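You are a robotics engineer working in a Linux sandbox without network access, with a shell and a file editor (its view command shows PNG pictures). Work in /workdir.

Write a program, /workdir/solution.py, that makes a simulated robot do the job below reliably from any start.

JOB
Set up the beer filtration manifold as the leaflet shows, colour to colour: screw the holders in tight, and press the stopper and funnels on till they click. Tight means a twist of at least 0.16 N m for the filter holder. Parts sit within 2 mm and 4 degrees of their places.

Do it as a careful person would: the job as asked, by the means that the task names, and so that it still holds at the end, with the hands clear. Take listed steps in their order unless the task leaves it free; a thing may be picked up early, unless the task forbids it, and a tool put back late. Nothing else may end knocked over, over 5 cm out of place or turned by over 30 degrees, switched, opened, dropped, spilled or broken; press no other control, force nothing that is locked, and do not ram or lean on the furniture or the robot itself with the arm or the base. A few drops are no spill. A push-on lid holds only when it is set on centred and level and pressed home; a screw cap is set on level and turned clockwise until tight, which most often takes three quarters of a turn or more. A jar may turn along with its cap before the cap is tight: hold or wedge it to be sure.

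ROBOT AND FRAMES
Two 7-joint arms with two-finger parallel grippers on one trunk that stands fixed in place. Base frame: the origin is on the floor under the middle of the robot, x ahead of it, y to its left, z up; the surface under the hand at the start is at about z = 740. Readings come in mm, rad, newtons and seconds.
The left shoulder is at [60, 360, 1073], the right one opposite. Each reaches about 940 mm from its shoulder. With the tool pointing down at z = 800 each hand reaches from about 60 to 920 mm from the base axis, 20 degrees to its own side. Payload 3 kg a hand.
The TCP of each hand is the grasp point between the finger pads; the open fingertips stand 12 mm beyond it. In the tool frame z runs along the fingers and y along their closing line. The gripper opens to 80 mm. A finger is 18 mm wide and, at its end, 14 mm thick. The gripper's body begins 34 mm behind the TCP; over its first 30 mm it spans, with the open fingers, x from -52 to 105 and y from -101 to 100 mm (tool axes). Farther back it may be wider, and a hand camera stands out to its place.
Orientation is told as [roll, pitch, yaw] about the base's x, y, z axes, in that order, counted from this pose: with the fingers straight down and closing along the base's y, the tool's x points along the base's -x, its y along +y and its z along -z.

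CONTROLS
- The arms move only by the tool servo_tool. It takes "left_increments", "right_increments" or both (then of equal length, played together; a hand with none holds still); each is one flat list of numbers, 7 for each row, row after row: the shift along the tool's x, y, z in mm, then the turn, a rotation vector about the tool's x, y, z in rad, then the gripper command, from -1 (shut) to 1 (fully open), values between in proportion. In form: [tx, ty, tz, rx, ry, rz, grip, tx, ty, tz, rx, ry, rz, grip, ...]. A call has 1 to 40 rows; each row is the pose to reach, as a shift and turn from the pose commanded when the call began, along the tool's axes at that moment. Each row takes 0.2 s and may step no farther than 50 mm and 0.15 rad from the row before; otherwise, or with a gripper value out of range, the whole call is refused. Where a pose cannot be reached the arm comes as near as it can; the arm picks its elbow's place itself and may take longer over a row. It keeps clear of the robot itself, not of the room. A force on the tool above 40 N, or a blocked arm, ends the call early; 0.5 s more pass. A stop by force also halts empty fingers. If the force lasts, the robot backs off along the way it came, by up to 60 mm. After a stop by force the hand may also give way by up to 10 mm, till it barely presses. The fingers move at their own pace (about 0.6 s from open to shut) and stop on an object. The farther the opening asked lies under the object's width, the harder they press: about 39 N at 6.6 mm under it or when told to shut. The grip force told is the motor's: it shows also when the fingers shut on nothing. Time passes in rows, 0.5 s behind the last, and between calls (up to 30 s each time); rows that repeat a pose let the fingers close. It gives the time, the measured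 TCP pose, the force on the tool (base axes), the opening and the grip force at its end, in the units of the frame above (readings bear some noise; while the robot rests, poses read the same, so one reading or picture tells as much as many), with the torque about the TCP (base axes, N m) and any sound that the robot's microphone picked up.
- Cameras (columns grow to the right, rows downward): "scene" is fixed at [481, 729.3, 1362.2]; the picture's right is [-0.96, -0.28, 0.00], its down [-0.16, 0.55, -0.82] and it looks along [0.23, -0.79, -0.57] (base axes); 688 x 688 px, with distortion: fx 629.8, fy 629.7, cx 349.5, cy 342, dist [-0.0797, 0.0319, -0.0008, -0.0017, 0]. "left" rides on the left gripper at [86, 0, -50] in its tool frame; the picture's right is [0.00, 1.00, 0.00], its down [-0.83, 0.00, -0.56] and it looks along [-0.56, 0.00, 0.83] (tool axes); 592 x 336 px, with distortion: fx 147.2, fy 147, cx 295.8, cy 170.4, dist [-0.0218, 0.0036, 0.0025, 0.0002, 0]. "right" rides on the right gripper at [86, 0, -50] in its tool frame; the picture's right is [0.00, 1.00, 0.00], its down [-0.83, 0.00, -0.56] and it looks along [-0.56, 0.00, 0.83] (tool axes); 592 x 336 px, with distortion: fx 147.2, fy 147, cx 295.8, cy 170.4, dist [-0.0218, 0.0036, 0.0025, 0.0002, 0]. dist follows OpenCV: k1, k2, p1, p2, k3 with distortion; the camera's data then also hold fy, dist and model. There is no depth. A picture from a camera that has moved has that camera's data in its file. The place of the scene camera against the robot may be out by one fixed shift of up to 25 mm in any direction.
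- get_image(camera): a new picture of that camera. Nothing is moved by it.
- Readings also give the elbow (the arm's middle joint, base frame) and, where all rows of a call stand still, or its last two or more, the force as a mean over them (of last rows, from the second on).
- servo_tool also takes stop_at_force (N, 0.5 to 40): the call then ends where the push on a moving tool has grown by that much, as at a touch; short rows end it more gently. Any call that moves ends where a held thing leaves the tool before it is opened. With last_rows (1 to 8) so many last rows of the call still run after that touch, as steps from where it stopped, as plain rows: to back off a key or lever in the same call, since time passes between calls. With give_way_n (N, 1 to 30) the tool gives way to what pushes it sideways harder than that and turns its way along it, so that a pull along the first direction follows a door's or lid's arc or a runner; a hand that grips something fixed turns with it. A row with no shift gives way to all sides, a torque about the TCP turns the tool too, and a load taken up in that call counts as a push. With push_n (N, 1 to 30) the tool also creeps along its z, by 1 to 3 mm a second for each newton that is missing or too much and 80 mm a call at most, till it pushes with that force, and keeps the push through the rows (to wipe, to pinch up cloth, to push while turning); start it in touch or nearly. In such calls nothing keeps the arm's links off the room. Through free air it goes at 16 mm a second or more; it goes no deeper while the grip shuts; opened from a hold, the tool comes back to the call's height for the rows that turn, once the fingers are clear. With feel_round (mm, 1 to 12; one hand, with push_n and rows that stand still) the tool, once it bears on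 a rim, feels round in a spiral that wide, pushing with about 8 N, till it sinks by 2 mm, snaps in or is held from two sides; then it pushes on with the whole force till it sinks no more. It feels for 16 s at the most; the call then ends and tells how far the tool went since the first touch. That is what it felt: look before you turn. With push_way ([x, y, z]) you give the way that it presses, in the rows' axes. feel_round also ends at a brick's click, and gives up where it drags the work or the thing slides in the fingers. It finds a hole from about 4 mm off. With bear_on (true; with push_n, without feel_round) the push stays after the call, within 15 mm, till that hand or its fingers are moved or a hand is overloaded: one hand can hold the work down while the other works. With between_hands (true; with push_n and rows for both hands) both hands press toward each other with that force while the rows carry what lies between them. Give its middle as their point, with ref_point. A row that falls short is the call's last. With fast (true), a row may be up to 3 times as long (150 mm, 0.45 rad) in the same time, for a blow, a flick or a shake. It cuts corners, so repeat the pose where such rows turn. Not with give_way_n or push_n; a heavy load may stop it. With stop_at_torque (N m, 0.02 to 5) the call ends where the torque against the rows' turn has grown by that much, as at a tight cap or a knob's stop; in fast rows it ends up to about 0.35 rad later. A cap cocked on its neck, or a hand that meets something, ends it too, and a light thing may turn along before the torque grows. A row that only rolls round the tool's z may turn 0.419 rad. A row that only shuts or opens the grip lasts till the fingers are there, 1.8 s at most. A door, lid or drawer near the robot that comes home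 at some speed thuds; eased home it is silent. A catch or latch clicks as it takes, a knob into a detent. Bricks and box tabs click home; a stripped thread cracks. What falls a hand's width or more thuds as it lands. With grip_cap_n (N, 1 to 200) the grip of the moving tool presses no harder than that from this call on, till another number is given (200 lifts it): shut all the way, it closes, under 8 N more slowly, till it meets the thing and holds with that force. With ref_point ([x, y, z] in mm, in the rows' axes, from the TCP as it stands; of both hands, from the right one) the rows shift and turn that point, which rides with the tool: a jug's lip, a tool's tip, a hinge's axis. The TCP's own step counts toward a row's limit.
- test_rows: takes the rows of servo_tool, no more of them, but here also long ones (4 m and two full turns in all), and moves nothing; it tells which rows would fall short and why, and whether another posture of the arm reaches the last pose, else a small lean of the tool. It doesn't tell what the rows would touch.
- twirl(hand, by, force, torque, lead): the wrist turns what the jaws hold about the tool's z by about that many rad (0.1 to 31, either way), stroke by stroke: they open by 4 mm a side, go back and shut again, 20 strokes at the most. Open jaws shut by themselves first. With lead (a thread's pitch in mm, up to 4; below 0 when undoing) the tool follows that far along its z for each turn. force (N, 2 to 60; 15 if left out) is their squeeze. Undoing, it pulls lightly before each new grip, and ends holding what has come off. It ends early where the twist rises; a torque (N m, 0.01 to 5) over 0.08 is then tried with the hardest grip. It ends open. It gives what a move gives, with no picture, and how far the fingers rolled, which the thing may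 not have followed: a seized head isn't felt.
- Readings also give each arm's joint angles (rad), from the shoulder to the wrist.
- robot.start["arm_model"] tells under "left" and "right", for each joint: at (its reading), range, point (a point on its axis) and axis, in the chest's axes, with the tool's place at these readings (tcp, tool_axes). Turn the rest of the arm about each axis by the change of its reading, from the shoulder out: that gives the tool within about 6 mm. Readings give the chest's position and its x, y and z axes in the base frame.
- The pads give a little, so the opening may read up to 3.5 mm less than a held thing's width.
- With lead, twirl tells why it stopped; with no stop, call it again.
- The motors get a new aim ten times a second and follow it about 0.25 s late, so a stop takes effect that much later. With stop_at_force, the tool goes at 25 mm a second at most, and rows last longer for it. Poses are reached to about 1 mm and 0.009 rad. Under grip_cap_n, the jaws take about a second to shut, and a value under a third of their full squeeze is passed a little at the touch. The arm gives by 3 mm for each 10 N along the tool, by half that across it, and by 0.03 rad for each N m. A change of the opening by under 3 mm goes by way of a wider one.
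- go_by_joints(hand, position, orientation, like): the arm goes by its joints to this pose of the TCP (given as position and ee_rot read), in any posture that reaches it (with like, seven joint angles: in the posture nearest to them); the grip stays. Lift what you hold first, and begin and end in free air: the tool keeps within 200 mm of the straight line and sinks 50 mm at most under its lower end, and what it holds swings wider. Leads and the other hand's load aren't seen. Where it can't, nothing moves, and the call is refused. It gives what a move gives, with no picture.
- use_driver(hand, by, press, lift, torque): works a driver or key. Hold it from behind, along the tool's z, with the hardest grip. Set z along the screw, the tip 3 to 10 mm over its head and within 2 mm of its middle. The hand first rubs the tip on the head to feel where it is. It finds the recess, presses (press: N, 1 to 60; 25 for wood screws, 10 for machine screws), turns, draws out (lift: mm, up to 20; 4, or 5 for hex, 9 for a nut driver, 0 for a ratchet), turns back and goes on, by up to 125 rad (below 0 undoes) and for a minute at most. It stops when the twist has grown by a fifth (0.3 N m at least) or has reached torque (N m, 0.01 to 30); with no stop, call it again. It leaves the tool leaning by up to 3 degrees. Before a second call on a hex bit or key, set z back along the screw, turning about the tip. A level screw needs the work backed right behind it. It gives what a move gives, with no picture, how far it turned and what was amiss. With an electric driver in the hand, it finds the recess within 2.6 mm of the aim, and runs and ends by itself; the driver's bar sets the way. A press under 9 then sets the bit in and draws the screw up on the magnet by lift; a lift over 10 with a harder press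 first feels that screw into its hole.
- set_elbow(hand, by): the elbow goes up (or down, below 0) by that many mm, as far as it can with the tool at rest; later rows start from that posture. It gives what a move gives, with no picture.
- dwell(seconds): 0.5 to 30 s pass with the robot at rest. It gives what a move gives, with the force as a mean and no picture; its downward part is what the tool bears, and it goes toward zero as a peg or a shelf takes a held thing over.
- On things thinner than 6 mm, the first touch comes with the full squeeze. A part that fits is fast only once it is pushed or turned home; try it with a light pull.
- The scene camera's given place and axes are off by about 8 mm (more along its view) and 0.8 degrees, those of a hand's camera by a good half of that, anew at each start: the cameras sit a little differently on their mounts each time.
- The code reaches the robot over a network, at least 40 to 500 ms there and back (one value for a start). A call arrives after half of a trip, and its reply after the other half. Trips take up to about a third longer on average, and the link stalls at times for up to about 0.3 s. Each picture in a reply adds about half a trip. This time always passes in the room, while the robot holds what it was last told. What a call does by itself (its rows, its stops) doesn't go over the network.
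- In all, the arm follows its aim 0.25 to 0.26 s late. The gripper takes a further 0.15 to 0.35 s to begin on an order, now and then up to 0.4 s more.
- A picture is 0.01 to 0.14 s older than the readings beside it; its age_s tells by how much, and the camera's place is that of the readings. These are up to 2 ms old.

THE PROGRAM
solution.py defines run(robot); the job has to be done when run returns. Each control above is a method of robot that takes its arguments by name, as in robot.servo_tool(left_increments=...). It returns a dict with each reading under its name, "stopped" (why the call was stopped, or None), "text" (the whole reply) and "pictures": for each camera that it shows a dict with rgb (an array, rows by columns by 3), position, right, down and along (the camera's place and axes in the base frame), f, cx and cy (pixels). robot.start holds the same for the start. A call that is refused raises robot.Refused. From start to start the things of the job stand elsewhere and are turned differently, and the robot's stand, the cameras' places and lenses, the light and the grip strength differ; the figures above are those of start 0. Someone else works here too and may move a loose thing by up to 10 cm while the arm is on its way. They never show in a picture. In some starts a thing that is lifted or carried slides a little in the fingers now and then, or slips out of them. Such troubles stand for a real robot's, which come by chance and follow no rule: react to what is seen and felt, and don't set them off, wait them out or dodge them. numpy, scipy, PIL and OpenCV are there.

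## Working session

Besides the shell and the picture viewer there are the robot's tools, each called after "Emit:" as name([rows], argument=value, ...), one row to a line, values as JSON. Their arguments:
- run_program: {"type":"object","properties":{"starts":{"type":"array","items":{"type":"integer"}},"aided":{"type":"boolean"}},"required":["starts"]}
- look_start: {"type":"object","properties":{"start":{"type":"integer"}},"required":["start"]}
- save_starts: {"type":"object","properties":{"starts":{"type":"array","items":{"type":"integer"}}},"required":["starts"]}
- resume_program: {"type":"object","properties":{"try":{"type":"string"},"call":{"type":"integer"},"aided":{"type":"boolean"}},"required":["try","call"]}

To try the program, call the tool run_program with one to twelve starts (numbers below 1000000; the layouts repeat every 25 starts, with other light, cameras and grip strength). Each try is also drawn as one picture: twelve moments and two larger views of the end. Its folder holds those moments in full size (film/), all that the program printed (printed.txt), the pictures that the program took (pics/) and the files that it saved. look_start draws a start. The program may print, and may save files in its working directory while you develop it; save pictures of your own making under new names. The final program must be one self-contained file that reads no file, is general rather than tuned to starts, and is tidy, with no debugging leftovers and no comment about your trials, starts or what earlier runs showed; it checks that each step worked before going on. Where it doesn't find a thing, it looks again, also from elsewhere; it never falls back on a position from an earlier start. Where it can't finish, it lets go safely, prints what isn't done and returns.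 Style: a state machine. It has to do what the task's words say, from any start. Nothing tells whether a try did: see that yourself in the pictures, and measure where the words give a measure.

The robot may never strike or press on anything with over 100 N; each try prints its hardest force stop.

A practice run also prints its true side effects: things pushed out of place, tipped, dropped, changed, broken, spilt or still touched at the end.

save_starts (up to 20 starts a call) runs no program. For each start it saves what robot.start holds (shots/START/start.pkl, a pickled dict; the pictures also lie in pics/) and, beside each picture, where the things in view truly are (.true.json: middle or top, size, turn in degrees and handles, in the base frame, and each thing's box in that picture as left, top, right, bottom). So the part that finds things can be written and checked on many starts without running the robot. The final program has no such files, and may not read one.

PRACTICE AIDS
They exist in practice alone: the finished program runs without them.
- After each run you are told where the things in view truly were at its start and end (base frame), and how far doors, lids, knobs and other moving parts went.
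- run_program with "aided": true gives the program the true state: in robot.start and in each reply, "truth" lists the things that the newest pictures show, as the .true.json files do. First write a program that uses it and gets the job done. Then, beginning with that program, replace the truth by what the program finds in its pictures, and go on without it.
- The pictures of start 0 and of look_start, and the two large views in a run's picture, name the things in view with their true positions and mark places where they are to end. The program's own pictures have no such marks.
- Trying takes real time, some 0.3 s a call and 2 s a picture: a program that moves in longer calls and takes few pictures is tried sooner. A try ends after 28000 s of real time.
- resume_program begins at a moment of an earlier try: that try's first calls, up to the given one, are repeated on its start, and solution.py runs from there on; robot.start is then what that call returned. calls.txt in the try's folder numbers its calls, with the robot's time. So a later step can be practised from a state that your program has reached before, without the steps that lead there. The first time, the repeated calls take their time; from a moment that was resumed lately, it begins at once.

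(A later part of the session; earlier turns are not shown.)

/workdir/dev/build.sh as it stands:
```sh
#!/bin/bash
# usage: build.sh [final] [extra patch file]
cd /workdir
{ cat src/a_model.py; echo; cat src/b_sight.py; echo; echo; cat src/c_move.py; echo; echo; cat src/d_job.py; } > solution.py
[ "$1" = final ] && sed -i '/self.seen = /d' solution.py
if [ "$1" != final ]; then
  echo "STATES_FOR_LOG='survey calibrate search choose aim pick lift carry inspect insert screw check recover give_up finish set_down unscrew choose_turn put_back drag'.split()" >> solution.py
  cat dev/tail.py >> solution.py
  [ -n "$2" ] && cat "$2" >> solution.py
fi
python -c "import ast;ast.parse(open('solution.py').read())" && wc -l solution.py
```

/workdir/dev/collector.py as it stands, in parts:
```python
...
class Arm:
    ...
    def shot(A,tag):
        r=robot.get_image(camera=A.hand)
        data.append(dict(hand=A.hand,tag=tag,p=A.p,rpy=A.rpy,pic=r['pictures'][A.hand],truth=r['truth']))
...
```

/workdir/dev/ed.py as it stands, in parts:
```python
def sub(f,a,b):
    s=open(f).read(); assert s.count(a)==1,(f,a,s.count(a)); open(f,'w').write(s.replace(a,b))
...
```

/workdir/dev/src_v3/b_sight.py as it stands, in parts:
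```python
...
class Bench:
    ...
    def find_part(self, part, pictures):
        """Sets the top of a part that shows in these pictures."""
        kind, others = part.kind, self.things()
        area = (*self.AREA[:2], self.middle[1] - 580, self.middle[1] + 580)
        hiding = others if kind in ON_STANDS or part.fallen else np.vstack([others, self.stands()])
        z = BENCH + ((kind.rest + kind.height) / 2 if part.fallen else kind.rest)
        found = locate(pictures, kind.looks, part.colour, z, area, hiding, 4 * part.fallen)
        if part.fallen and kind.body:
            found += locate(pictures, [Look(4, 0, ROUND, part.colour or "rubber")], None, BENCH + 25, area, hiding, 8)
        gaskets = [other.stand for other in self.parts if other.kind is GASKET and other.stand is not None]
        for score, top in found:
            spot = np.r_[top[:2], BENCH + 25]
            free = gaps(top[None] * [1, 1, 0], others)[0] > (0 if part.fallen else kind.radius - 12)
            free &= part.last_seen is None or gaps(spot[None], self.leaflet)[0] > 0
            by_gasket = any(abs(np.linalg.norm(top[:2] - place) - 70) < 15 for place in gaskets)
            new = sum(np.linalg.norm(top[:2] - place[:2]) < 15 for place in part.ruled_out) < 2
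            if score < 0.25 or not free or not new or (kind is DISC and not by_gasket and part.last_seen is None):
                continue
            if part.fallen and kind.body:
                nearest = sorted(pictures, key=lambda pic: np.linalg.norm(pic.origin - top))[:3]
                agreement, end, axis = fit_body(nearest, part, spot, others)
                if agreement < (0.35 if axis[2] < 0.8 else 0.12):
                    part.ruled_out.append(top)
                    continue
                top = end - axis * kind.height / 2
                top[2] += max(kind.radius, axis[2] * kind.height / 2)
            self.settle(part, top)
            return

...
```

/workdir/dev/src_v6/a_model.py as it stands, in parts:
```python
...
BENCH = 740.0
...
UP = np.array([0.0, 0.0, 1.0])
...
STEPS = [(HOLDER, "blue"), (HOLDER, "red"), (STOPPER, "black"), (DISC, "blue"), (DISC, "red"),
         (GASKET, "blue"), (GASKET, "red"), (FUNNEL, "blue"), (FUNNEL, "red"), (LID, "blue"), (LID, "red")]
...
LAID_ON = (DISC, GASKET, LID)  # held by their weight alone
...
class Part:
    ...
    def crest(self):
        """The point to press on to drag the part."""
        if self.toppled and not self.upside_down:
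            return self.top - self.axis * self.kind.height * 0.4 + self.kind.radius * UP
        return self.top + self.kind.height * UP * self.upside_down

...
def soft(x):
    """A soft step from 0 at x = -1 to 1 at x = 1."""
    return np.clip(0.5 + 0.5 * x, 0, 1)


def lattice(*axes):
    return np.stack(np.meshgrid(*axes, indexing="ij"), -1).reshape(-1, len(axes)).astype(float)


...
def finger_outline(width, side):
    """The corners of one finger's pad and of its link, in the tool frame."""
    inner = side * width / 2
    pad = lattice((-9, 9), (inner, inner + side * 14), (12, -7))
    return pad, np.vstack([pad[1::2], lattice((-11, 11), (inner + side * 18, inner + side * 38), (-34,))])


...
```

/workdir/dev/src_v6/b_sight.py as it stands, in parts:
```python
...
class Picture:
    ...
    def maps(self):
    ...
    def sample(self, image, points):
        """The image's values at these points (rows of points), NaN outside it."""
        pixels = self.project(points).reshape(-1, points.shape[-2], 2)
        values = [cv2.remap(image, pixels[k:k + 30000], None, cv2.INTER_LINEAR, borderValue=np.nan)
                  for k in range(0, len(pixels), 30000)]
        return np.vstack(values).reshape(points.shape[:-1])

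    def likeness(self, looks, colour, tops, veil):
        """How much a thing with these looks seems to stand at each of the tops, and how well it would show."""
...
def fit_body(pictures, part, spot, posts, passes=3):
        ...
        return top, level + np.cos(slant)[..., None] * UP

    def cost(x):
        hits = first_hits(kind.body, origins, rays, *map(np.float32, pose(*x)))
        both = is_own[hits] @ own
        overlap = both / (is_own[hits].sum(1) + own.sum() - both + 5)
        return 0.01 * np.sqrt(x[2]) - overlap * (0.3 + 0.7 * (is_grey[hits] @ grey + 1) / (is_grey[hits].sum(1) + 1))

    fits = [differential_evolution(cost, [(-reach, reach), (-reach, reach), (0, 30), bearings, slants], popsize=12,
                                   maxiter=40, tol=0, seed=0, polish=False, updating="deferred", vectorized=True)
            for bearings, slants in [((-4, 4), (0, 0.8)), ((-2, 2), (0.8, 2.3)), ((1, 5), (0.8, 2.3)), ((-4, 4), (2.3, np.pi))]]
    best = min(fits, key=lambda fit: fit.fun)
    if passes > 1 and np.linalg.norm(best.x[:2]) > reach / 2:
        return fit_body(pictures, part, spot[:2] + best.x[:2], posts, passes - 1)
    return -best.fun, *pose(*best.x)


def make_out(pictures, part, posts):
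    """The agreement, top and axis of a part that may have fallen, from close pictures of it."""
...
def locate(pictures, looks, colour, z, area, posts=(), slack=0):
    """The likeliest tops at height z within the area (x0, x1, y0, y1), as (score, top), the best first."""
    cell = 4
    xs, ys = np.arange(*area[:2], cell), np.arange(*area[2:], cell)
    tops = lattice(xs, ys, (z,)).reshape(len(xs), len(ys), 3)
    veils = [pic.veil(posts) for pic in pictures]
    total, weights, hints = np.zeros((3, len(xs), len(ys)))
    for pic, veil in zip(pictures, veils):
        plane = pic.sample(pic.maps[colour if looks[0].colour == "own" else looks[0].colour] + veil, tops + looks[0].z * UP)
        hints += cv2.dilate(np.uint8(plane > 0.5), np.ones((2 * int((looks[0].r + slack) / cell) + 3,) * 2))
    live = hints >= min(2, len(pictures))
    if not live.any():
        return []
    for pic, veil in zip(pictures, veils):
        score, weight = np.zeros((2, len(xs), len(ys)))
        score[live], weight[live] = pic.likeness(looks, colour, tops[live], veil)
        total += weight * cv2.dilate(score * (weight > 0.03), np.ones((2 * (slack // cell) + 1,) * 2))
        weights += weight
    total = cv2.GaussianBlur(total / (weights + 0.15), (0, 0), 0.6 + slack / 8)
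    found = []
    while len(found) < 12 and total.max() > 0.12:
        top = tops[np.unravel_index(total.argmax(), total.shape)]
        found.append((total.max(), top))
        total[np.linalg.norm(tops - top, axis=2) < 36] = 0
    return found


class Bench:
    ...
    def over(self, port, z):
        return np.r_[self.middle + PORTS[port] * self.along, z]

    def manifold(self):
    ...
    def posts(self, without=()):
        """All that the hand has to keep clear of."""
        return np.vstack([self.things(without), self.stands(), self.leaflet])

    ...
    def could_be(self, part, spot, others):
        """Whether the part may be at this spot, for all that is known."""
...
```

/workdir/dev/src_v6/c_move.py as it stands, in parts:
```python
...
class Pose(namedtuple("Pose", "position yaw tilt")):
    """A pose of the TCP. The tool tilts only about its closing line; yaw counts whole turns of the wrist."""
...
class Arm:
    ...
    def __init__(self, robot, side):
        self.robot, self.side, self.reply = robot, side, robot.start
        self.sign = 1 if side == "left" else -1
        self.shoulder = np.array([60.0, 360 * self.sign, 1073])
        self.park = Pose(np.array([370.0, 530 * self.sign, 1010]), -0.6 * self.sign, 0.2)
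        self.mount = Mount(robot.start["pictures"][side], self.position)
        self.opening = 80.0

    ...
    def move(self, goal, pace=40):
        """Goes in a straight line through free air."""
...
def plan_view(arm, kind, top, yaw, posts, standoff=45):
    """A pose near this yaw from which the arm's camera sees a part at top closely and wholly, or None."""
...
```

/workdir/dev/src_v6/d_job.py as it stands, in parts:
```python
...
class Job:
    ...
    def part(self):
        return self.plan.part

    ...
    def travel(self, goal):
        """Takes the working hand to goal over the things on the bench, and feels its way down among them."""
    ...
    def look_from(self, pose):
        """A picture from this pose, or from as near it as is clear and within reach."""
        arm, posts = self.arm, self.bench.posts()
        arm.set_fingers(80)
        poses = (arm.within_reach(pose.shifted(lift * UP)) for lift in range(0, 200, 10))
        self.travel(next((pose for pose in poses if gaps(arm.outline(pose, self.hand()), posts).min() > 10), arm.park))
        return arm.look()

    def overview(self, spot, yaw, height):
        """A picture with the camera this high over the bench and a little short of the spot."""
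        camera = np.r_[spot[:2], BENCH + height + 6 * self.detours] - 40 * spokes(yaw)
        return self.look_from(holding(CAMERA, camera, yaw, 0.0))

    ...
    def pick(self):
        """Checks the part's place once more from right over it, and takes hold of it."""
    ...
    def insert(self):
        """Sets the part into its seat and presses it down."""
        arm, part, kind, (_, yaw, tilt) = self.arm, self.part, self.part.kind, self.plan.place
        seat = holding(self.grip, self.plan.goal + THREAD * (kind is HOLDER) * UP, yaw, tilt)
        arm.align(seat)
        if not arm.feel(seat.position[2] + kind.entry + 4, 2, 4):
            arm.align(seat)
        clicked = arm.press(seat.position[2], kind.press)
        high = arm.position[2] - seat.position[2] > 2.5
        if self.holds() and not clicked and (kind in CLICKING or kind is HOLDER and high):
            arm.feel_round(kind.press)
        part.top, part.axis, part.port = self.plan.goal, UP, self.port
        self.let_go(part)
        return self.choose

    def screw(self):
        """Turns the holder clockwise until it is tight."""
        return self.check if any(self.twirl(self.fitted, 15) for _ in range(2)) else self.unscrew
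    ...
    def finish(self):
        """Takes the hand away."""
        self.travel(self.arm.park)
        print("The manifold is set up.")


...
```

View /workdir/runs/036_start301/film.png

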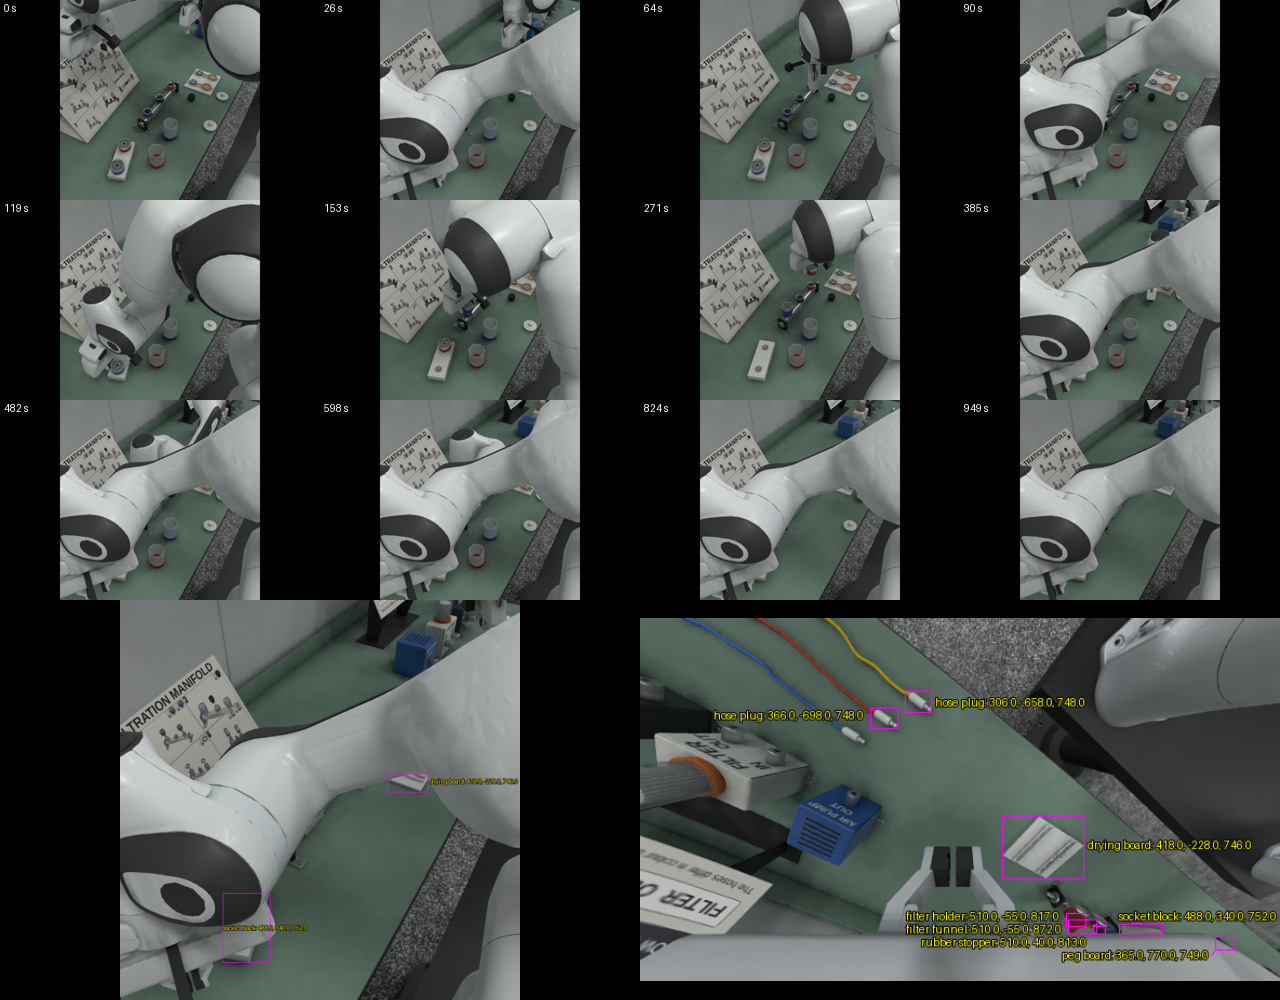

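```bash
cd /workdir; ls runs/036_start301 runs/036_start301/film; cp solution.py dev/final_v2.py
```

```text
runs/036_start301:
calls.txt
film
film.png
pics
printed.txt
solution.py

runs/036_start301/film:
00_0s.png
01_26s.png
02_64s.png
03_90s.png
04_119s.png
05_153s.png
06_271s.png
07_385s.png
08_482s.png
09_598s.png
10_824s.png
11_949s.png
```

```bash
cd /workdir && cat dev/ed.py; for f in src/*.py; do awk -v f=$f 'length>120{print f":"NR": "length": "$0}' $f; done
```

```text
def sub(f,a,b):
    s=open(f).read(); assert s.count(a)==1,(f,a,s.count(a)); open(f,'w').write(s.replace(a,b))
A,B,C,D=('/workdir/src/'+n for n in('a_model.py','b_sight.py','c_move.py','d_job.py'))
src/a_model.py:104: 126:             self.top = self.last_seen = self.top + (self.kind.radius * UP - self.kind.band * self.axis if self.toppled else 0)
src/a_model.py:146: 126:         return np.r_[self.crest[:2], self.kind.radius + self.toppled * self.kind.height / 4, self.crest[2] + 5 * self.toppled]
src/b_sight.py:66: 125:         backing = cv2.morphologyEx(light, cv2.MORPH_OPEN, cv2.getStructuringElement(cv2.MORPH_ELLIPSE, (5, 5))) + 0.4 * green
src/b_sight.py:68: 125:                 "bench": green, "backing": backing, "grey": grey, "white": grey * soft((light + 0.1) / 0.12), "black": black,
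src/b_sight.py:82: 132:         pixels = [self.shot["f"] * (x * gain + p2 * r2) + self.shot["cx"], self.shot["fy"] * (y * gain + p1 * r2) + self.shot["cy"]]
src/b_sight.py:87: 125:         hand = [lattice((-21, 21), (-104, 104), (-34, -48)), *finger_outline(self.width, 1), *finger_outline(self.width, -1)]
src/b_sight.py:134: 129:                 inside, outside = (self.sample(image, top + (shift + edge.z * UP + (edge.r + outward + side) * normal) @ frame.T)
src/b_sight.py:226: 128:             for bearings, slants in [((-4, 4), (0, 0.8)), ((-2, 2), (0.8, 2.3)), ((1, 5), (0.8, 2.3)), ((-4, 4), (2.3, np.pi))]]
src/b_sight.py:254: 124:         plane = pic.sample(pic.maps[colour if looks[0].colour == "own" else looks[0].colour] + veil, tops + looks[0].z * UP)
src/b_sight.py:311: 128:         return np.vstack([self.manifold(), *(part.post for part in self.parts if part.top is not None and part not in without)])
src/b_sight.py:328: 128:             board, rails = lattice(np.linspace(-27, 97, 9), np.linspace(-72, 72, 10)), lattice(np.arange(-27, 98, 5), (-42, 42))
src/b_sight.py:355: 128:         passable &= (abs((ends[:, :2] - self.middle) @ self.back) < 210) & (abs((ends[:, :2] - self.middle) @ self.along) < 480)
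src/b_sight.py:398: 123:         found = [(score, top) for score, top in locate(pictures, kind.looks, part.colour, z, area, hiding, 4 * part.fallen)
src/b_sight.py:427: 126:         twins = [other.top for other in self.loose if other.kind is part.kind and other.top is not None and other is not part]
src/b_sight.py:473: 124:         self.leaflet = np.column_stack([places, np.full(len(places), 0.75 * cell), BENCH + np.minimum(rise, 300)])[rise > 0]
src/c_move.py:73: 128:         """The yaws that the wrist can take over this point, in steps through that one, and how far each is from an easy one."""
src/c_move.py:140: 125:         """Takes out the error in the level directions and in the angles; the last bit by halves, as the joints have play."""
src/c_move.py:171: 128:         return any(line.startswith("heard") and ("snap" in line or "click" in line) for line in self.reply["text"].splitlines())
src/c_move.py:217: 124:             if gap > 3 and points[:, 2].min() > BENCH + (1.5 if part.toppled else 0.2) and (best is None or cost < best[0]):
src/d_job.py:148: 126:             close = [self.overview(self.bench.middle + [0, y * arm.sign], yaw * arm.sign, height) for y, yaw, height in views]
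src/d_job.py:190: 132:         views = [plan_view(self.arm, kind, top, ahead + turn * self.arm.sign, self.bench.posts(), 80) for turn in (0.9, -0.9, -2.7)]
src/d_job.py:191: 126:         agreement, top, axis = make_out([self.look_from(view) for view in views], part, posts) if all(views) else (0, top, UP)
src/d_job.py:296: 123:         pic = self.look_from(plan_view(self.arm, part.kind, part.top, self.plan.pick.yaw, bench.posts()) or self.plan.pick)
src/d_job.py:321: 122:         in_view = not part.toppled and pic.likeness(kind.looks, part.colour, part.top[None], pic.veil(others))[1][0] > 0.7
src/d_job.py:465: 129:         """The part has left the fingers: it may be in its seat or on the bench, and may have upset what lies loose in a port."""
src/d_job.py:473: 127:                           if kind in LAID_ON and np.linalg.norm((self.bench.over(port, 0) - spot)[:2]) < 110 and not part.port]
```

```bash
cd /workdir/dev && cat > e5.py <<'EOF'
from ed import *
sub(A, """            self.top = self.last_seen = self.top + (self.kind.radius * UP - self.kind.band * self.axis if self.toppled else 0)
""", """            shift = self.kind.radius * UP - self.kind.band * self.axis if self.toppled else 0
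            self.top = self.last_seen = self.top + shift
""")
sub(A, """        return np.r_[self.crest[:2], self.kind.radius + self.toppled * self.kind.height / 4, self.crest[2] + 5 * self.toppled]
""", """        \"\"\"The upright cylinder (x, y, radius, top) that stands for the part as an obstacle.\"\"\"
        x, y, z = self.crest
        return np.array([x, y, self.kind.radius + self.toppled * self.kind.height / 4, z + 5 * self.toppled])
""")
sub(B, """        backing = cv2.morphologyEx(light, cv2.MORPH_OPEN, cv2.getStructuringElement(cv2.MORPH_ELLIPSE, (5, 5))) + 0.4 * green
""", """        unspeckled = cv2.morphologyEx(light, cv2.MORPH_OPEN, cv2.getStructuringElement(cv2.MORPH_ELLIPSE, (5, 5)))
""")
sub(B, """                "bench": green, "backing": backing, "grey": grey, "white": grey * soft((light + 0.1) / 0.12), "black": black,
""", """                "bench": green, "backing": unspeckled + 0.4 * green,
                "grey": grey, "white": grey * soft((light + 0.1) / 0.12), "black": black,
""")
sub(B, """        pixels = [self.shot["f"] * (x * gain + p2 * r2) + self.shot["cx"], self.shot["fy"] * (y * gain + p1 * r2) + self.shot["cy"]]
""", """        pixels = [self.shot["f"] * (x * gain + p2 * r2) + self.shot["cx"],
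                  self.shot["fy"] * (y * gain + p1 * r2) + self.shot["cy"]]
""")
sub(B, """        hand = [lattice((-21, 21), (-104, 104), (-34, -48)), *finger_outline(self.width, 1), *finger_outline(self.width, -1)]
""", """        housing = lattice((-21, 21), (-104, 104), (-34, -48))
        hand = [housing, *finger_outline(self.width, 1), *finger_outline(self.width, -1)]
""")
sub(B, """                inside, outside = (self.sample(image, top + (shift + edge.z * UP + (edge.r + outward + side) * normal) @ frame.T)
                                   for side in (-span, span))
""", """                circles = (shift + edge.z * UP + (edge.r + outward + side) * normal for side in (-span, span))
                inside, outside = (self.sample(image, top + circle @ frame.T) for circle in circles)
""")
sub(B, """    fits = [differential_evolution(cost, [(-reach, reach), (-reach, reach), (0, 30), bearings, slants], popsize=12,
                                   maxiter=40, tol=0, seed=0, polish=False, updating="deferred", vectorized=True)
            for bearings, slants in [((-4, 4), (0, 0.8)), ((-2, 2), (0.8, 2.3)), ((1, 5), (0.8, 2.3)), ((-4, 4), (2.3, np.pi))]]
""", """    postures = [((-4, 4), (0, 0.8)), ((-2, 2), (0.8, 2.3)), ((1, 5), (0.8, 2.3)), ((-4, 4), (2.3, np.pi))]
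    fits = [differential_evolution(cost, [(-reach, reach), (-reach, reach), (0, 30), bearings, slants], popsize=12,
                                   maxiter=40, tol=0, seed=0, polish=False, updating="deferred", vectorized=True)
            for bearings, slants in postures]
""")
sub(B, """    for pic, veil in zip(pictures, veils):
        plane = pic.sample(pic.maps[colour if looks[0].colour == "own" else looks[0].colour] + veil, tops + looks[0].z * UP)
        hints += cv2.dilate(np.uint8(plane > 0.5), np.ones((2 * int((looks[0].r + slack) / cell) + 3,) * 2))
""", """    first = looks[0]
    for pic, veil in zip(pictures, veils):
        plane = pic.sample(pic.maps[colour if first.colour == "own" else first.colour] + veil, tops + first.z * UP)
        hints += cv2.dilate(np.uint8(plane > 0.5), np.ones((2 * int((first.r + slack) / cell) + 3,) * 2))
""")
sub(B, """        return np.vstack([self.manifold(), *(part.post for part in self.parts if part.top is not None and part not in without)])
""", """        parts = [part.post for part in self.parts if part.top is not None and part not in without]
        return np.vstack([self.manifold(), *parts])
""")
sub(B, """            board, rails = lattice(np.linspace(-27, 97, 9), np.linspace(-72, 72, 10)), lattice(np.arange(-27, 98, 5), (-42, 42))
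""", """            board = lattice(np.linspace(-27, 97, 9), np.linspace(-72, 72, 10))
            rails = lattice(np.arange(-27, 98, 5), (-42, 42))
""")
sub(B, """        passable &= (abs((ends[:, :2] - self.middle) @ self.back) < 210) & (abs((ends[:, :2] - self.middle) @ self.along) < 480)
""", """        passable &= (abs((ends[:, :2] - self.middle) @ np.transpose([self.back, self.along])) < (210, 480)).all(1)
""")
sub(B, """        found = [(score, top) for score, top in locate(pictures, kind.looks, part.colour, z, area, hiding, 4 * part.fallen)
                 if score > 0.25 and self.could_be(part, top, others)]
""", """        found = locate(pictures, kind.looks, part.colour, z, area, hiding, 4 * part.fallen)
        found = [(score, top) for score, top in found if score > 0.25 and self.could_be(part, top, others)]
""")
sub(B, """        twins = [other.top for other in self.loose if other.kind is part.kind and other.top is not None and other is not part]
        if any(np.linalg.norm((spot - top)[:2]) < 20 for top in twins):
""", """        twins = [other for other in self.loose if other.kind is part.kind and other is not part]
        if any(twin.top is not None and np.linalg.norm((spot - twin.top)[:2]) < 20 for twin in twins):
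""")
sub(B, """        self.leaflet = np.column_stack([places, np.full(len(places), 0.75 * cell), BENCH + np.minimum(rise, 300)])[rise > 0]
""", """        posts = np.column_stack([places, np.full(len(places), 0.75 * cell), BENCH + np.minimum(rise, 300)])
        self.leaflet = posts[rise > 0]
""")
sub(C, """The yaws that the wrist can take over this point, in steps through that one, and how far each is from an easy one.""",
       """The wrist's possible yaws over this point, in steps through that one, and how far each is from easy.""")
sub(C, """Takes out the error in the level directions and in the angles; the last bit by halves, as the joints have play.""",
       """Takes out the level error and that of the angles; the last bit by halves, as the joints have play.""")
sub(C, """        return any(line.startswith("heard") and ("snap" in line or "click" in line) for line in self.reply["text"].splitlines())
""", """        sounds = [line for line in self.reply["text"].splitlines() if line.startswith("heard")]
        return any("snap" in sound or "click" in sound for sound in sounds)
""")
sub(C, """            if gap > 3 and points[:, 2].min() > BENCH + (1.5 if part.toppled else 0.2) and (best is None or cost < best[0]):
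""", """            clear = gap > 3 and points[:, 2].min() > BENCH + (1.5 if part.toppled else 0.2)
            if clear and (best is None or cost < best[0]):
""")
sub(D, """            close = [self.overview(self.bench.middle + [0, y * arm.sign], yaw * arm.sign, height) for y, yaw, height in views]
""", """            close = [self.overview(self.bench.middle + [0, y * arm.sign], yaw * arm.sign, height)
                     for y, yaw, height in views]
""")
sub(D, """        views = [plan_view(self.arm, kind, top, ahead + turn * self.arm.sign, self.bench.posts(), 80) for turn in (0.9, -0.9, -2.7)]
        agreement, top, axis = make_out([self.look_from(view) for view in views], part, posts) if all(views) else (0, top, UP)
""", """        yaws = ahead + self.arm.sign * np.array([0.9, -0.9, -2.7])
        views = [plan_view(self.arm, kind, top, yaw, self.bench.posts(), 80) for yaw in yaws]
        agreement, axis = 0, UP
        if all(views):
            agreement, top, axis = make_out([self.look_from(view) for view in views], part, posts)
""")
sub(D, """        pic = self.look_from(plan_view(self.arm, part.kind, part.top, self.plan.pick.yaw, bench.posts()) or self.plan.pick)
""", """        view = plan_view(self.arm, part.kind, part.top, self.plan.pick.yaw, bench.posts())
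        pic = self.look_from(view or self.plan.pick)
""")
sub(D, """        in_view = not part.toppled and pic.likeness(kind.looks, part.colour, part.top[None], pic.veil(others))[1][0] > 0.7
""", """        _, (shown,) = pic.likeness(kind.looks, part.colour, part.top[None], pic.veil(others))
        in_view = shown > 0.7 and not part.toppled
""")
sub(D, """The part has left the fingers: it may be in its seat or on the bench, and may have upset what lies loose in a port.""",
       """The part has left the fingers: it is in its seat, or elsewhere and may have upset what lies in a port.""")
sub(D, """            part.top, part.axis, part.port = self.plan.goal, UP, self.port
        uppermost = {port: kind for kind, port in STEPS if (kind, port) not in self.steps}
        self.steps[:0] = [(kind, port) for port, kind in uppermost.items()
                          if kind in LAID_ON and np.linalg.norm((self.bench.over(port, 0) - spot)[:2]) < 110 and not part.port]
""", """            part.top, part.axis, part.port = self.plan.goal, UP, self.port
            return
        uppermost = {port: kind for kind, port in STEPS if (kind, port) not in self.steps}
        self.steps[:0] = [(kind, port) for port, kind in uppermost.items()
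                          if kind in LAID_ON and np.linalg.norm((self.bench.over(port, 0) - spot)[:2]) < 110]
""")
sub(C, """        self.park = Pose(np.array([370.0, 530 * self.sign, 1010]), -0.6 * self.sign, 0.2)
""", """        self.park = Pose(np.array([370.0, 530 * self.sign, 1010]), 0.0, 0.2)  # out of the other arm's way
        self.home = Pose(np.array([420.0, 200 * self.sign, 1080]), 0.0, 0.0)
""")
sub(D, """        \"\"\"Takes the hand away.\"\"\"
        self.travel(self.arm.park)
""", """        \"\"\"Takes both hands up and away from the work.\"\"\"
        self.travel(self.arm.park)
        for arm in self.arms:
            arm.move(arm.home)
""")
EOF
python e5.py && cd .. && for f in src/*.py; do awk -v f=$f 'length>120{print f":"NR": "length": "$0}' $f; done; dev/build.sh dev dev/p_lie.py; grep -n "park" dev/src_v5/c_move.py
```

```text
1665 solution.py
46:        self.park = Pose(np.array([370.0, 530 * self.sign, 1010]), 0.0, 0.2)
```

Emit:
run_program(starts=[2,5,9,14], aided=true)

```text
start 2: the program ran to its end; ended at 1061 s after 409 calls; force stops 0; side effects: none; picture: runs/037_start2/film.png
truly, at the start (base frame, mm): sintered disc middle [830.0, -245.0, 757.0], turned -121.0 degrees; gasket ring middle [770.0, -209.0, 755.0], turned -121.0 degrees; funnel lid middle [600.0, 114.0, 752.0], turned -101.0 degrees; sintered disc middle [786.0, -317.0, 757.0], turned -121.0 degrees; gasket ring middle [726.0, -280.0, 755.0], turned -121.0 degrees; funnel lid middle [514.0, -241.0, 752.0], turned -65.0 degrees; filter holder middle [673.0, 408.0, 769.0], turned -69.0 degrees; filter funnel middle [496.0, 3.0, 779.0], turned 57.0 degrees; filter holder middle [705.0, 324.0, 769.0], turned -69.0 degrees; filter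 funnel middle [752.0, -3.0, 779.0], turned -54.0 degrees; rubber stopper middle [444.0, 81.0, 755.0], turned 97.0 degrees; socket block middle [689.0, 366.0, 752.0], turned -69.0 degrees; drying board middle [778.0, -263.0, 746.0], turned -121.0 degrees; air filter middle [515.0, 645.0, 769.0], turned -90.0 degrees; stirrer motor middle [630.0, 670.0, 778.0], turned -90.0 degrees; sparger tube middle [735.0, 695.0, 829.0], turned -90.0 degrees
truly, at the end (base frame, mm): sintered disc middle [830.0, -245.0, 757.0], turned -121.0 degrees; gasket ring middle [770.0, -209.0, 755.0], turned -121.0 degrees; funnel lid middle [600.0, 114.0, 752.0], turned -101.0 degrees; sintered disc middle [786.0, -317.0, 757.0], turned -121.0 degrees; gasket ring middle [726.0, -280.0, 755.0], turned -121.0 degrees; funnel lid middle [514.0, -241.0, 752.0], turned -65.0 degrees; filter holder middle [660.0, 135.0, 817.0], turned -69.0 degrees; filter funnel middle [660.0, 135.0, 872.0], turned 67.0 degrees; filter holder middle [660.0, -55.0, 817.0], turned -81.0 degrees; filter funnel middle [660.0, -55.0, 872.0], turned -78.0 degrees; rubber stopper middle [660.0, 40.0, 813.0], turned 51.0 degrees
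pick: the fingers missed the stopper
lift: dropped on purpose
The manifold is set up.

start 5: the program ran to its end; ended at 1142 s after 455 calls; force stops 0; side effects: none; picture: runs/037_start5/film.png
truly, at the start (base frame, mm): sintered disc middle [714.0, -211.0, 757.0], turned -81.0 degrees; gasket ring middle [645.0, -223.0, 755.0], turned -81.0 degrees; funnel lid middle [468.0, -163.0, 752.0], turned 121.0 degrees; sintered disc middle [727.0, -294.0, 757.0], turned -81.0 degrees; gasket ring middle [658.0, -305.0, 755.0], turned -81.0 degrees; funnel lid middle [521.0, -289.0, 752.0], turned -25.0 degrees; filter holder middle [549.0, 390.0, 769.0], turned -84.0 degrees; filter funnel middle [566.0, 28.0, 779.0], turned -155.0 degrees; filter holder middle [557.0, 300.0, 769.0], turned -84.0 degrees; filter funnel middle [721.0, 4.0, 779.0], turned -161.0 degrees; rubber stopper middle [406.0, 226.0, 755.0], turned -157.0 degrees; socket block middle [553.0, 345.0, 752.0], turned -84.0 degrees; drying board middle [686.0, -258.0, 746.0], turned -81.0 degrees; manifold leaflet middle [922.0, -30.0, 873.0], turned -90.0 degrees; air filter middle [465.0, 645.0, 769.0], turned -90.0 degrees; stirrer motor middle [580.0, 670.0, 778.0], turned -90.0 degrees
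truly, at the end (base frame, mm): sintered disc middle [714.0, -211.0, 757.0], turned -81.0 degrees; gasket ring middle [645.0, -223.0, 755.0], turned -81.0 degrees; funnel lid middle [468.0, -163.0, 752.0], turned 121.0 degrees; sintered disc middle [727.0, -294.0, 757.0], turned -81.0 degrees; gasket ring middle [658.0, -305.0, 755.0], turned -81.0 degrees; funnel lid middle [521.0, -289.0, 752.0], turned -25.0 degrees; filter holder middle [610.0, 135.0, 817.0], turned -92.0 degrees; filter funnel middle [610.0, 135.0, 872.0], turned -146.0 degrees; filter holder middle [610.0, -55.0, 817.0], turned -101.0 degrees; filter funnel middle [610.0, -55.0, 872.0], turned -154.0 degrees; rubber stopper middle [610.0, 40.0, 813.0], turned -138.0 degrees; socket block middle [553.0, 345.0, 752.0], turned -84.0 degrees; drying board middle [686.0, -258.0, 746.0], turned -81.0 degrees
lift: dropped on purpose
The manifold is set up.

start 9: the program ran to its end; ended at 1221 s after 557 calls; force stops 0; side effects: none; picture: runs/037_start9/film.png
truly, at the start (base frame, mm): sintered disc middle [622.0, -308.0, 757.0], turned -71.0 degrees; gasket ring middle [556.0, -331.0, 755.0], turned -71.0 degrees; funnel lid middle [614.0, -37.0, 752.0], turned 17.0 degrees; sintered disc middle [650.0, -387.0, 757.0], turned -71.0 degrees; gasket ring middle [584.0, -410.0, 755.0], turned -71.0 degrees; funnel lid middle [412.0, -384.0, 752.0], turned -146.0 degrees; filter holder middle [608.0, 249.0, 769.0], turned -98.0 degrees; filter funnel middle [457.0, 319.0, 779.0], turned 35.0 degrees; filter holder middle [595.0, 160.0, 769.0], turned -98.0 degrees; filter funnel middle [509.0, 113.0, 780.0], turned 9.0 degrees; rubber stopper middle [386.0,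 -73.0, 755.0], turned -20.0 degrees; socket block middle [601.0, 205.0, 752.0], turned -98.0 degrees; drying board middle [603.0, -359.0, 746.0], turned -71.0 degrees; manifold leaflet middle [820.0, -33.0, 873.0], turned -93.0 degrees
truly, at the end (base frame, mm): sintered disc middle [622.0, -308.0, 757.0], turned -71.0 degrees; gasket ring middle [556.0, -331.0, 755.0], turned -71.0 degrees; funnel lid middle [614.0, -37.0, 752.0], turned 17.0 degrees; sintered disc middle [650.0, -387.0, 757.0], turned -71.0 degrees; gasket ring middle [584.0, -410.0, 755.0], turned -71.0 degrees; funnel lid middle [412.0, -384.0, 752.0], turned -146.0 degrees; filter holder middle [560.0, 35.0, 817.0], turned -99.0 degrees; filter funnel middle [560.0, 35.0, 872.0], turned 17.0 degrees; filter holder middle [560.0, -155.0, 817.0], turned -125.0 degrees; filter funnel middle [560.0, -155.0, 872.0], turned 48.0 degrees; rubber stopper middle [560.0, -60.0, 813.0], turned -20.0 degrees; socket block middle [601.0, 205.0, 752.0], turned -98.0 degrees; drying board middle [603.0, -359.0, 746.0], turned -71.0 degrees
lift: dropped on purpose
The manifold is set up.

start 14: the program ran to its end; ended at 466 s after 211 calls; force stops 0; side effects: filt holder red on the floor; picture: runs/037_start14/film.png
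truly, at the start (base frame, mm): sintered disc middle [588.0, -236.0, 757.0], turned -75.0 degrees; gasket ring middle [520.0, -254.0, 755.0], turned -75.0 degrees; funnel lid middle [417.0, -183.0, 752.0], turned 61.0 degrees; sintered disc middle [610.0, -317.0, 757.0], turned -75.0 degrees; gasket ring middle [542.0, -335.0, 755.0], turned -75.0 degrees; funnel lid middle [488.0, -17.0, 752.0], turned 2.0 degrees; filter holder middle [705.0, 350.0, 769.0], turned -82.0 degrees; filter funnel middle [421.0, 316.0, 779.0], turned -164.0 degrees; filter holder middle [717.0, 261.0, 769.0], turned -82.0 degrees; filter funnel middle [544.0, 258.0, 779.0], turned -168.0 degrees; rubber stopper middle [611.0, 357.0, 755.0], turned -175.0 degrees; manifold leaflet middle [839.0, -85.0, 873.0], turned -98.0 degrees; drying board middle [565.0, -285.0, 746.0], turned -75.0 degrees; socket block middle [711.0, 306.0, 752.0], turned -82.0 degrees
truly, at the end (base frame, mm): sintered disc middle [588.0, -236.0, 757.0], turned -75.0 degrees; gasket ring middle [520.0, -254.0, 755.0], turned -75.0 degrees; funnel lid middle [417.0, -183.0, 752.0], turned 61.0 degrees; gasket ring middle [542.0, -335.0, 755.0], turned -75.0 degrees; funnel lid middle [488.0, -17.0, 752.0], turned 2.0 degrees; filter holder middle [610.0, 85.0, 817.0], turned -88.0 degrees; filter funnel middle [544.0, 258.0, 779.0], turned -168.0 degrees; rubber stopper middle [611.0, 357.0, 755.0], turned -175.0 degrees; stirrer motor middle [580.0, 620.0, 778.0], turned -90.0 degrees; hose plug middle [406.0, -708.0, 748.0], turned 0.0 degrees; hose plug middle [466.0, -748.0, 748.0], turned 0.0 degrees; port stopper middle [580.0, 720.0, 772.0], turned -90.0 degrees; sparger tube middle [685.0, 645.0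, 829.0], turned -90.0 degrees; temperature probe middle [685.0, 695.0, 829.0], turned -90.0 degrees; fitting block middle [580.0, 775.0, 756.0], turned -90.0 degrees; drying board middle [565.0, -285.0, 746.0], turned -75.0 degrees
carry: the left arm was stopped: stopped in row 17 (left hand): the held thing left the tool; the commanded pose is now the measured one
carry: the right arm was stopped: stopped in row 24 (right hand): the held thing left the tool; the commanded pose is now the measured one
search can't go on: not found: red holder
Not done: holder at the red port, stopper at the black port, funnel at the blue port, funnel at the red port, lid at the blue port, lid at the red port
```

```bash
cd /workdir; awk '/^\[aim\].*red holder/{p=1} p' runs/037_start14/log.txt | cut -c1-230 | head -110
```

```text
[aim] t246 #104 red holder red left
      #105 t247 servo l n3  p[610.4  86.2 871.9] r[0.0, -0.002, -0.159] F[0.1 0.3 0.9] w80.0   
      #106 t250 servo l n10  p[758.1 261.2 845.2] r[0.002, 0.0, -0.002] F[0.5 0.  0.3] w80.0   
      #108 picture 20
   seen red holder 0.79 at [717.3 261.4 792. ]  true-d [-0.3 -0.4] top-d 0.0 tilt 0 [717.0, 261.0, 769.0] cd [0.3 0.4 0. ]
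   plan red holder left c1.3 pick [717.3 261.4 789. ] y0.00 t0.00 place [ 610.1 -105.   837. ] y-0.31 t0.00
[pick] t251 #108 red holder red left
      #109 t253 servo l n3  p[758.  261.  845.4] r[0.002, 0.0, -0.002] F[ 0.1 -0.4 -0.1] w59.6   
      #110 t255 servo l n6  p[716.8 261.  845.7] r[0.002, 0.0, -0.002] F[0.5 0.4 0.1] w59.6   
      #111 t256 servo l n5 {'stop_at_force': 6} p[717.9 260.7 820.6] r[0.002, 0.0, 0.007] F[ 0.2 -0.5 -0.8] w59.6   
      #114 picture 21
      #115 t260 servo l n1  p[717.  261.3 820.9] r[-0.005, 0.003, -0.002] F[-0.2  0.4 -0.3] w59.6   
      #116 t264 servo l n16 {'stop_at_force': 5} p[715.9 262.  788.4] r[-0.005, 0.003, -0.002] F[-0.4  0.4  0.2] w59.6   [0.0, 0.8, 0.1, 1.7, -0.1, 0.7, 0.2]
      #117 t265 servo l n1  p[717.  260.5 788.7] r[0.002, 0.0, 0.0] F[-0.2  0.6 -0.8] w59.6   
      #118 t265 servo l n1  p[717.4 261.3 788.7] r[0.002, 0.0, -0.002] F[-0.6  0.   0. ] w59.6   
      #119 t268 servo l n3 {'grip_cap_n': 200} p[717.5 260.9 788.4] r[0.003, 0.0, 0.0] F[-0.7 -0.3 -0.4] w45.2   
   seen red holder 0.86 at [717.5 261.3 792. ]  true-d [-0.5 -0.3] top-d 0.0 tilt 0 [717.0, 261.0, 769.0] cd [0.5 0.3 0. ]
[lift] t268 #119 red holder red left
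      #120 t270 servo l n8 {'stop_at_force': 10} p[716.7 260.9 819.3] r[0.003, 0.0, 0.0] F[ 0.  -0.7 -1.1] w45.2   
[carry] t270 #120 red holder red left
      #121 t272 servo l n10  p[717.  261.8 904.9] r[-0.005, 0.001, 0.0] F[-0.6 -0.4 -1.4] w45.2   
      #122 t276 servo l n30  p[661.4  65.4 904.6] r[-0.002, 0.002, -0.169] F[-0.1 -0.8 -0.5] w0.0 stopped in row 17 (left hand): the held thing left the tool ['heard: thud'] [0.3, 0.6, 0.2, 1.7, -0.1, 0.9, 0.4]
   SLID red holder [53.6 10.8 68.3] tilt 0 tooltilt 0.00
   !! Trouble the left arm was stopped: stopped in row 17 (left hand): the held thing left the tool; the commanded pose is now the measured one
[recover] t276 #122 red holder red left
      #125 t280 servo l n3  p[662.1  67.2 905. ] r[0.0, 0.002, -0.168] F[ 0.1 -0.2 -0.5] w8.2   
      #126 t282 servo l n6  p[661.5  66.8 925.2] r[-0.002, 0.002, -0.168] F[ 0.5 -0.2 -1. ] w8.2   
[choose] t282 #126 red holder red left
[search] t282 #126 red holder red left
      #127 t284 servo l n3  p[661.4  66.8 925.1] r[-0.002, 0.002, -0.168] F[-0.2 -0.8  0. ] w80.1   
      #128 t287 servo l n8  p[705.4  83.4 916. ] r[0.003, 0.0, 0.35] F[0.2 0.1 0.1] w80.1   
      #130 picture 22
      #131 t292 servo l n17  p[677.3  24.2 916.3] r[0.003, 0.0, -1.25] F[ 0.9 -1.  -0.2] w80.1   [0.2, 0.7, 0.4, 1.5, -0.3, 1.0, -0.6]
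      #133 picture 23
   middle [610.11, -10.01] 0.02 [('red holder', array([686.7, 198.8, 782.7])), ('stopper', array([612., 358., 770.])), ('disc', array([ 588. , -230. ,  760.5])), ('disc', array([ 608. , -314. ,  760.5])), ('gasket', array([ 520., 
   cpu 2.5
[choose] t293 #133 red holder red left
[inspect] t293 #133 red holder red left
      #134 t301 servo l n23  p[689.5 202.  844.3] r[0.0, 0.005, 1.093] F[ 0.2 -0.1 -0.9] w80.1   [0.3, 0.6, -0.1, 1.8, 0.1, 0.7, 1.3]
      #136 picture 24
      #137 t307 servo l n19  p[691.4 195.3 844.5] r[0.005, 0.0, -0.782] F[-0.1 -0.3 -0.2] w80.1   [-0.0, 0.6, 0.3, 1.8, -0.3, 0.7, -0.4]
      #139 picture 25
      #140 t312 servo l n18  p[681.3 195.3 844.1] r[-0.005, -0.002, -2.518] F[-0.3  0.  -0.6] w80.1   [-0.3, 0.7, 0.6, 1.8, -0.5, 0.8, -1.9]
      #142 picture 26
   seen red holder 0.74 at [686.  199.2 740.1] [[-0.0, -0.0, -1.0]] true-d [ 0.  -0.2] top-d 45.9 tilt 180 [686.0, 199.0, 763.0] cd [-0.   0.2  0.1]
   cpu 2.7
[choose] t314 #142 red holder red left
[choose_turn] t314 #142 red holder red left
      #143 t322 servo l n24  p[ 368.5  529.9 1009.6] r[0.0, 0.197, 0.005] F[0.9 1.2 0.1] w80.1   [-0.8, -0.4, 0.3, 2.6, 0.0, 1.1, -0.5]
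   test right hand would fall short: row 16, 24 (row 16: joint 5, 6 at its end (1 is at the shoulder); short by 2.0 mm and 0.052 rad; another posture of the a 'row 16, 24 (row 16: joint 5, 6 at its e
   test every row is in reach None
   plan red holder right c49.3 pick [686.  197.1 765.5] y1.57 t-0.54 place [408.1 110.  769.1] y3.14 t0.83
[pick] t322 #145 red holder  right
      #146 t324 servo r n3  p[ 371.4 -529.8 1009.5] r[-0.002, 0.201, -0.002] F[ 0.3 -0.3 -0.6] w60.1   
      #147 t330 servo r n25  p[685.9 197.7 864. ] r[0.0, -0.541, 1.569] F[0.2 0.4 1. ] w60.1   [0.3, 1.2, 0.7, 1.0, -0.2, 0.7, -1.0]
      #148 t331 servo r n1  p[686.6 196.8 844.4] r[0.0, -0.541, 1.569] F[-0.1 -0.6 -0.6] w60.1   
      #149 t333 servo r n8 {'stop_at_force': 6} p[686.3 197.4 807.4] r[0.0, -0.541, 1.569] F[ 0.  -0.7 -0.1] w60.1   
      #151 picture 27
      #152 t340 servo r n22 {'stop_at_force': 5} p[686.2 196.8 766. ] r[0.0, -0.541, 1.569] F[-0.2 -0.1  0.6] w60.1   [0.4, 1.4, 0.6, 0.9, -0.2, 0.7, -1.0]
      #153 t342 servo r n3 {'grip_cap_n': 200} p[686.3 196.8 766.1] r[0.0, -0.541, 1.574] F[-0.4  0.1 -0.3] w45.3   
   seen red holder 0.18 at [682.  193.4 740.1]  true-d [4.  5.6] top-d 45.9 tilt 180 [686.0, 199.0, 763.0] cd [ -4.   -5.6 -45.9]
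[lift] t342 #153 red holder  right
      #154 t344 servo r n8 {'stop_at_force': 10} p[686.1 198.2 794.8] r[0.0, -0.541, 1.574] F[ 0.9  0.1 -1.5] w45.3   
[carry] t344 #154 red holder  right
      #155 t347 servo r n11  p[685.9 198.2 886.2] r[0.0, -0.541, 1.574] F[-0.3 -0.4 -1.6] w45.3   [0.3, 1.2, 0.7, 1.1, -0.2, 0.7, -1.0]
      #156 t353 servo r n24  p[407.9 109.4 883.6] r[-0.002, 0.834, 3.136] F[ 0.2  0.2 -1.1] w0.1 stopped in row 24 (right hand): the held thing left the tool ['heard: thud, thud, thud, thud'] [0.7, 0.4, 0.4, 2.2, -1.6, 0.8, -0.8]
   !! Trouble the right arm was stopped: stopped in row 24 (right hand): the held thing left the tool; the commanded pose is now the measured one
[recover] t353 #156 red holder  right
      #158 t356 servo r n3  p[407.9 109.4 883.6] r[-0.002, 0.834, 3.136] F[-0.4 -0.3 -0.8] w8.0   
      #159 t357 servo r n6  p[407.  109.5 903.5] r[-0.002, 0.834, 3.136] F[ 0.7 -0.8 -0.1] w8.0   
[choose] t357 #159 red holder  right
[search] t357 #159 red holder  right
      #160 t359 servo r n3  p[407.  109.5 903.5] r[-0.002, 0.834, 3.136] F[-0.1  0.2 -0.1] w79.9   
      #161 t364 servo r n17  p[401.3 154.8 927.5] r[0.002, 0.0, 1.733] F[ 0.2  0.7 -0.1] w79.9   [0.5, 0.4, 0.5, 1.9, -0.3, 0.8, -0.6]
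      #163 picture 28
      #164 t369 servo r n17  p[454.7 115.7 929.7] r[0.002, 0.001, 0.138] F[ 0.3  0.2 -1.1] w79.9   [0.6, 0.4, 0.3, 1.9, -0.1, 0.8, 0.8]
      #166 picture 29
      #167 t375 servo r n21  p[ 365.8 -530.5 1009.2] r[0.002, 0.199, -0.006] F[1.3 0.3 0.5] w79.9   [-0.1, -0.5, -0.4, 2.6, -0.3, 1.1, -0.3]
      #168 t376 servo r n1  p[ 369.4 -529.1 1010.1] r[0.002, 0.199, 0.003] F[ 0.7 -0.4  0.1] w79.9   
      #169 t379 servo l n14  p[482.9 181.2 927.2] r[-0.002, -0.002, -0.398] F[ 0.   0.3 -0.9] w80.1   [-0.4, -0.0, 0.8, 2.5, 0.0, 0.6, -0.0]
      #172 picture 30
      #173 t384 servo l n10  p[473.1 -41.9 927.3] r[-0.002, 0.004, -0.773] F[0.  0.8 0.3] w80.1   
      #175 picture 31
      #176 t389 servo l n13  p[712.7 190.9 929. ] r[0.005, -0.002, -0.253] F[0.1 0.  0. ] w80.1   [-0.2, 0.6, 0.6, 1.7, -0.4, 1.0, 0.2]
      #177 t390 servo l n1  p[715.1 187.2 927.4] r[-0.003, 0.002, -0.262] F[-0.1 -0.5 -0.1] w80.1   
      #180 picture 32
      #181 t395 servo l n10  p[708.9 -36.2 929.2] r[-0.002, 0.003, -0.539] F[ 0.1 -0.5 -0.9] w80.1   
      #183 picture 33
      #184 t400 servo l n17  p[489.  418.5 928. ] r[0.0, -0.004, 0.126] F[-0.1 -0.8  0.2] w80.1   [-0.6, -0.1, 0.5, 2.6, 0.1, 0.6, -0.1]
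      #185 t401 servo l n1  p[485.8 416.7 928.2] r[0.0, -0.004, 0.126] F[ 0.7  0.1 -0.9] w80.1   
      #187 picture 34
      #188 t405 servo l n9  p[ 368.5  528.  1008.9] r[0.0, 0.199, 0.004] F[-0.7 -0.1  0.4] w80.1   
      #189 t408 servo r n13  p[ 485.5 -202.4  925.8] r[-0.003, -0.002, 0.354] F[-0.4  0.5 -0.5] w79.9   [0.4, -0.0, -0.0, 2.5, -0.0, 0.6, 0.0]
      #190 t409 servo r n1  p[ 482.4 -205.   928.7] r[-0.003, -0.004, 0.354] F[-0.1  0.1  0. ] w79.9   
      #192 picture 35
      #193 t414 servo r n13  p[ 366.7 -530.2 1012.4] r[0.0, 0.206, -0.002] F[-0.4 -0.2  0.2] w79.9   [-0.1, -0.5, -0.4, 2.6, -0.3, 1.1, -0.3]
      #194 t415 servo r n1  p[ 371.5 -530.7 1008.8] r[-0.004, 0.199, -0.002] F[0.3 0.4 0. ] w79.9   
      #195 t418 servo l n14  p[715.4 413.6 926.7] r[0.0, 0.005, 0.08] F[-0.5 -0.6 -0.3] w80.1   [-0.5, 0.5, 0.4, 1.8, -0.3, 0.9, 0.2]
      #197 picture 36
      #198 t423 servo l n14  p[ 371.8  529.5 1009.5] r[0.002, 0.194, 0.002] F[-0.5 -0.8  0. ] w80.1   [-0.8, -0.4, 0.3, 2.6, 0.0, 1.1, -0.5]
      #199 t427 servo r n16  p[ 715.2 -208.4  927.1] r[0.0, 0.0, 0.225] F[ 1.  -0.2  0.3] w79.9   [0.3, 0.5, -0.1, 1.7, 0.1, 0.9, -0.0]
      #202 picture 37
      #203 t433 servo r n13  p[ 485.7 -438.8  928.5] r[0.005, 0.003, -0.18] F[ 0.7  0.9 -0.7] w79.9   [0.1, -0.1, -0.3, 2.6, -0.0, 0.6, 0.0]
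      #205 picture 38
      #206 t437 servo r n10  p[ 717.1 -436.5  929.1] r[-0.005, -0.006, -0.117] F[ 0.9 -0.1  0. ] w79.9   
      #209 picture 39
   !! Stuck not found: red holder
[give_up] t439 #209 red holder  right
      #210 t465 servo r n14  p[ 367.8 -531.2 1007.8] r[0.004, 0.203, 0.005] F[-0.4 -0.3  0.3] w79.9   [-0.1, -0.4, -0.4, 2.6, -0.3, 1.1, -0.3]
      #211 t466 servo r n1  p[ 370.5 -530.1 1011. ] r[0.003, 0.203, -0.003] F[ 0.1 -0.2 -0.4] w79.9   
```

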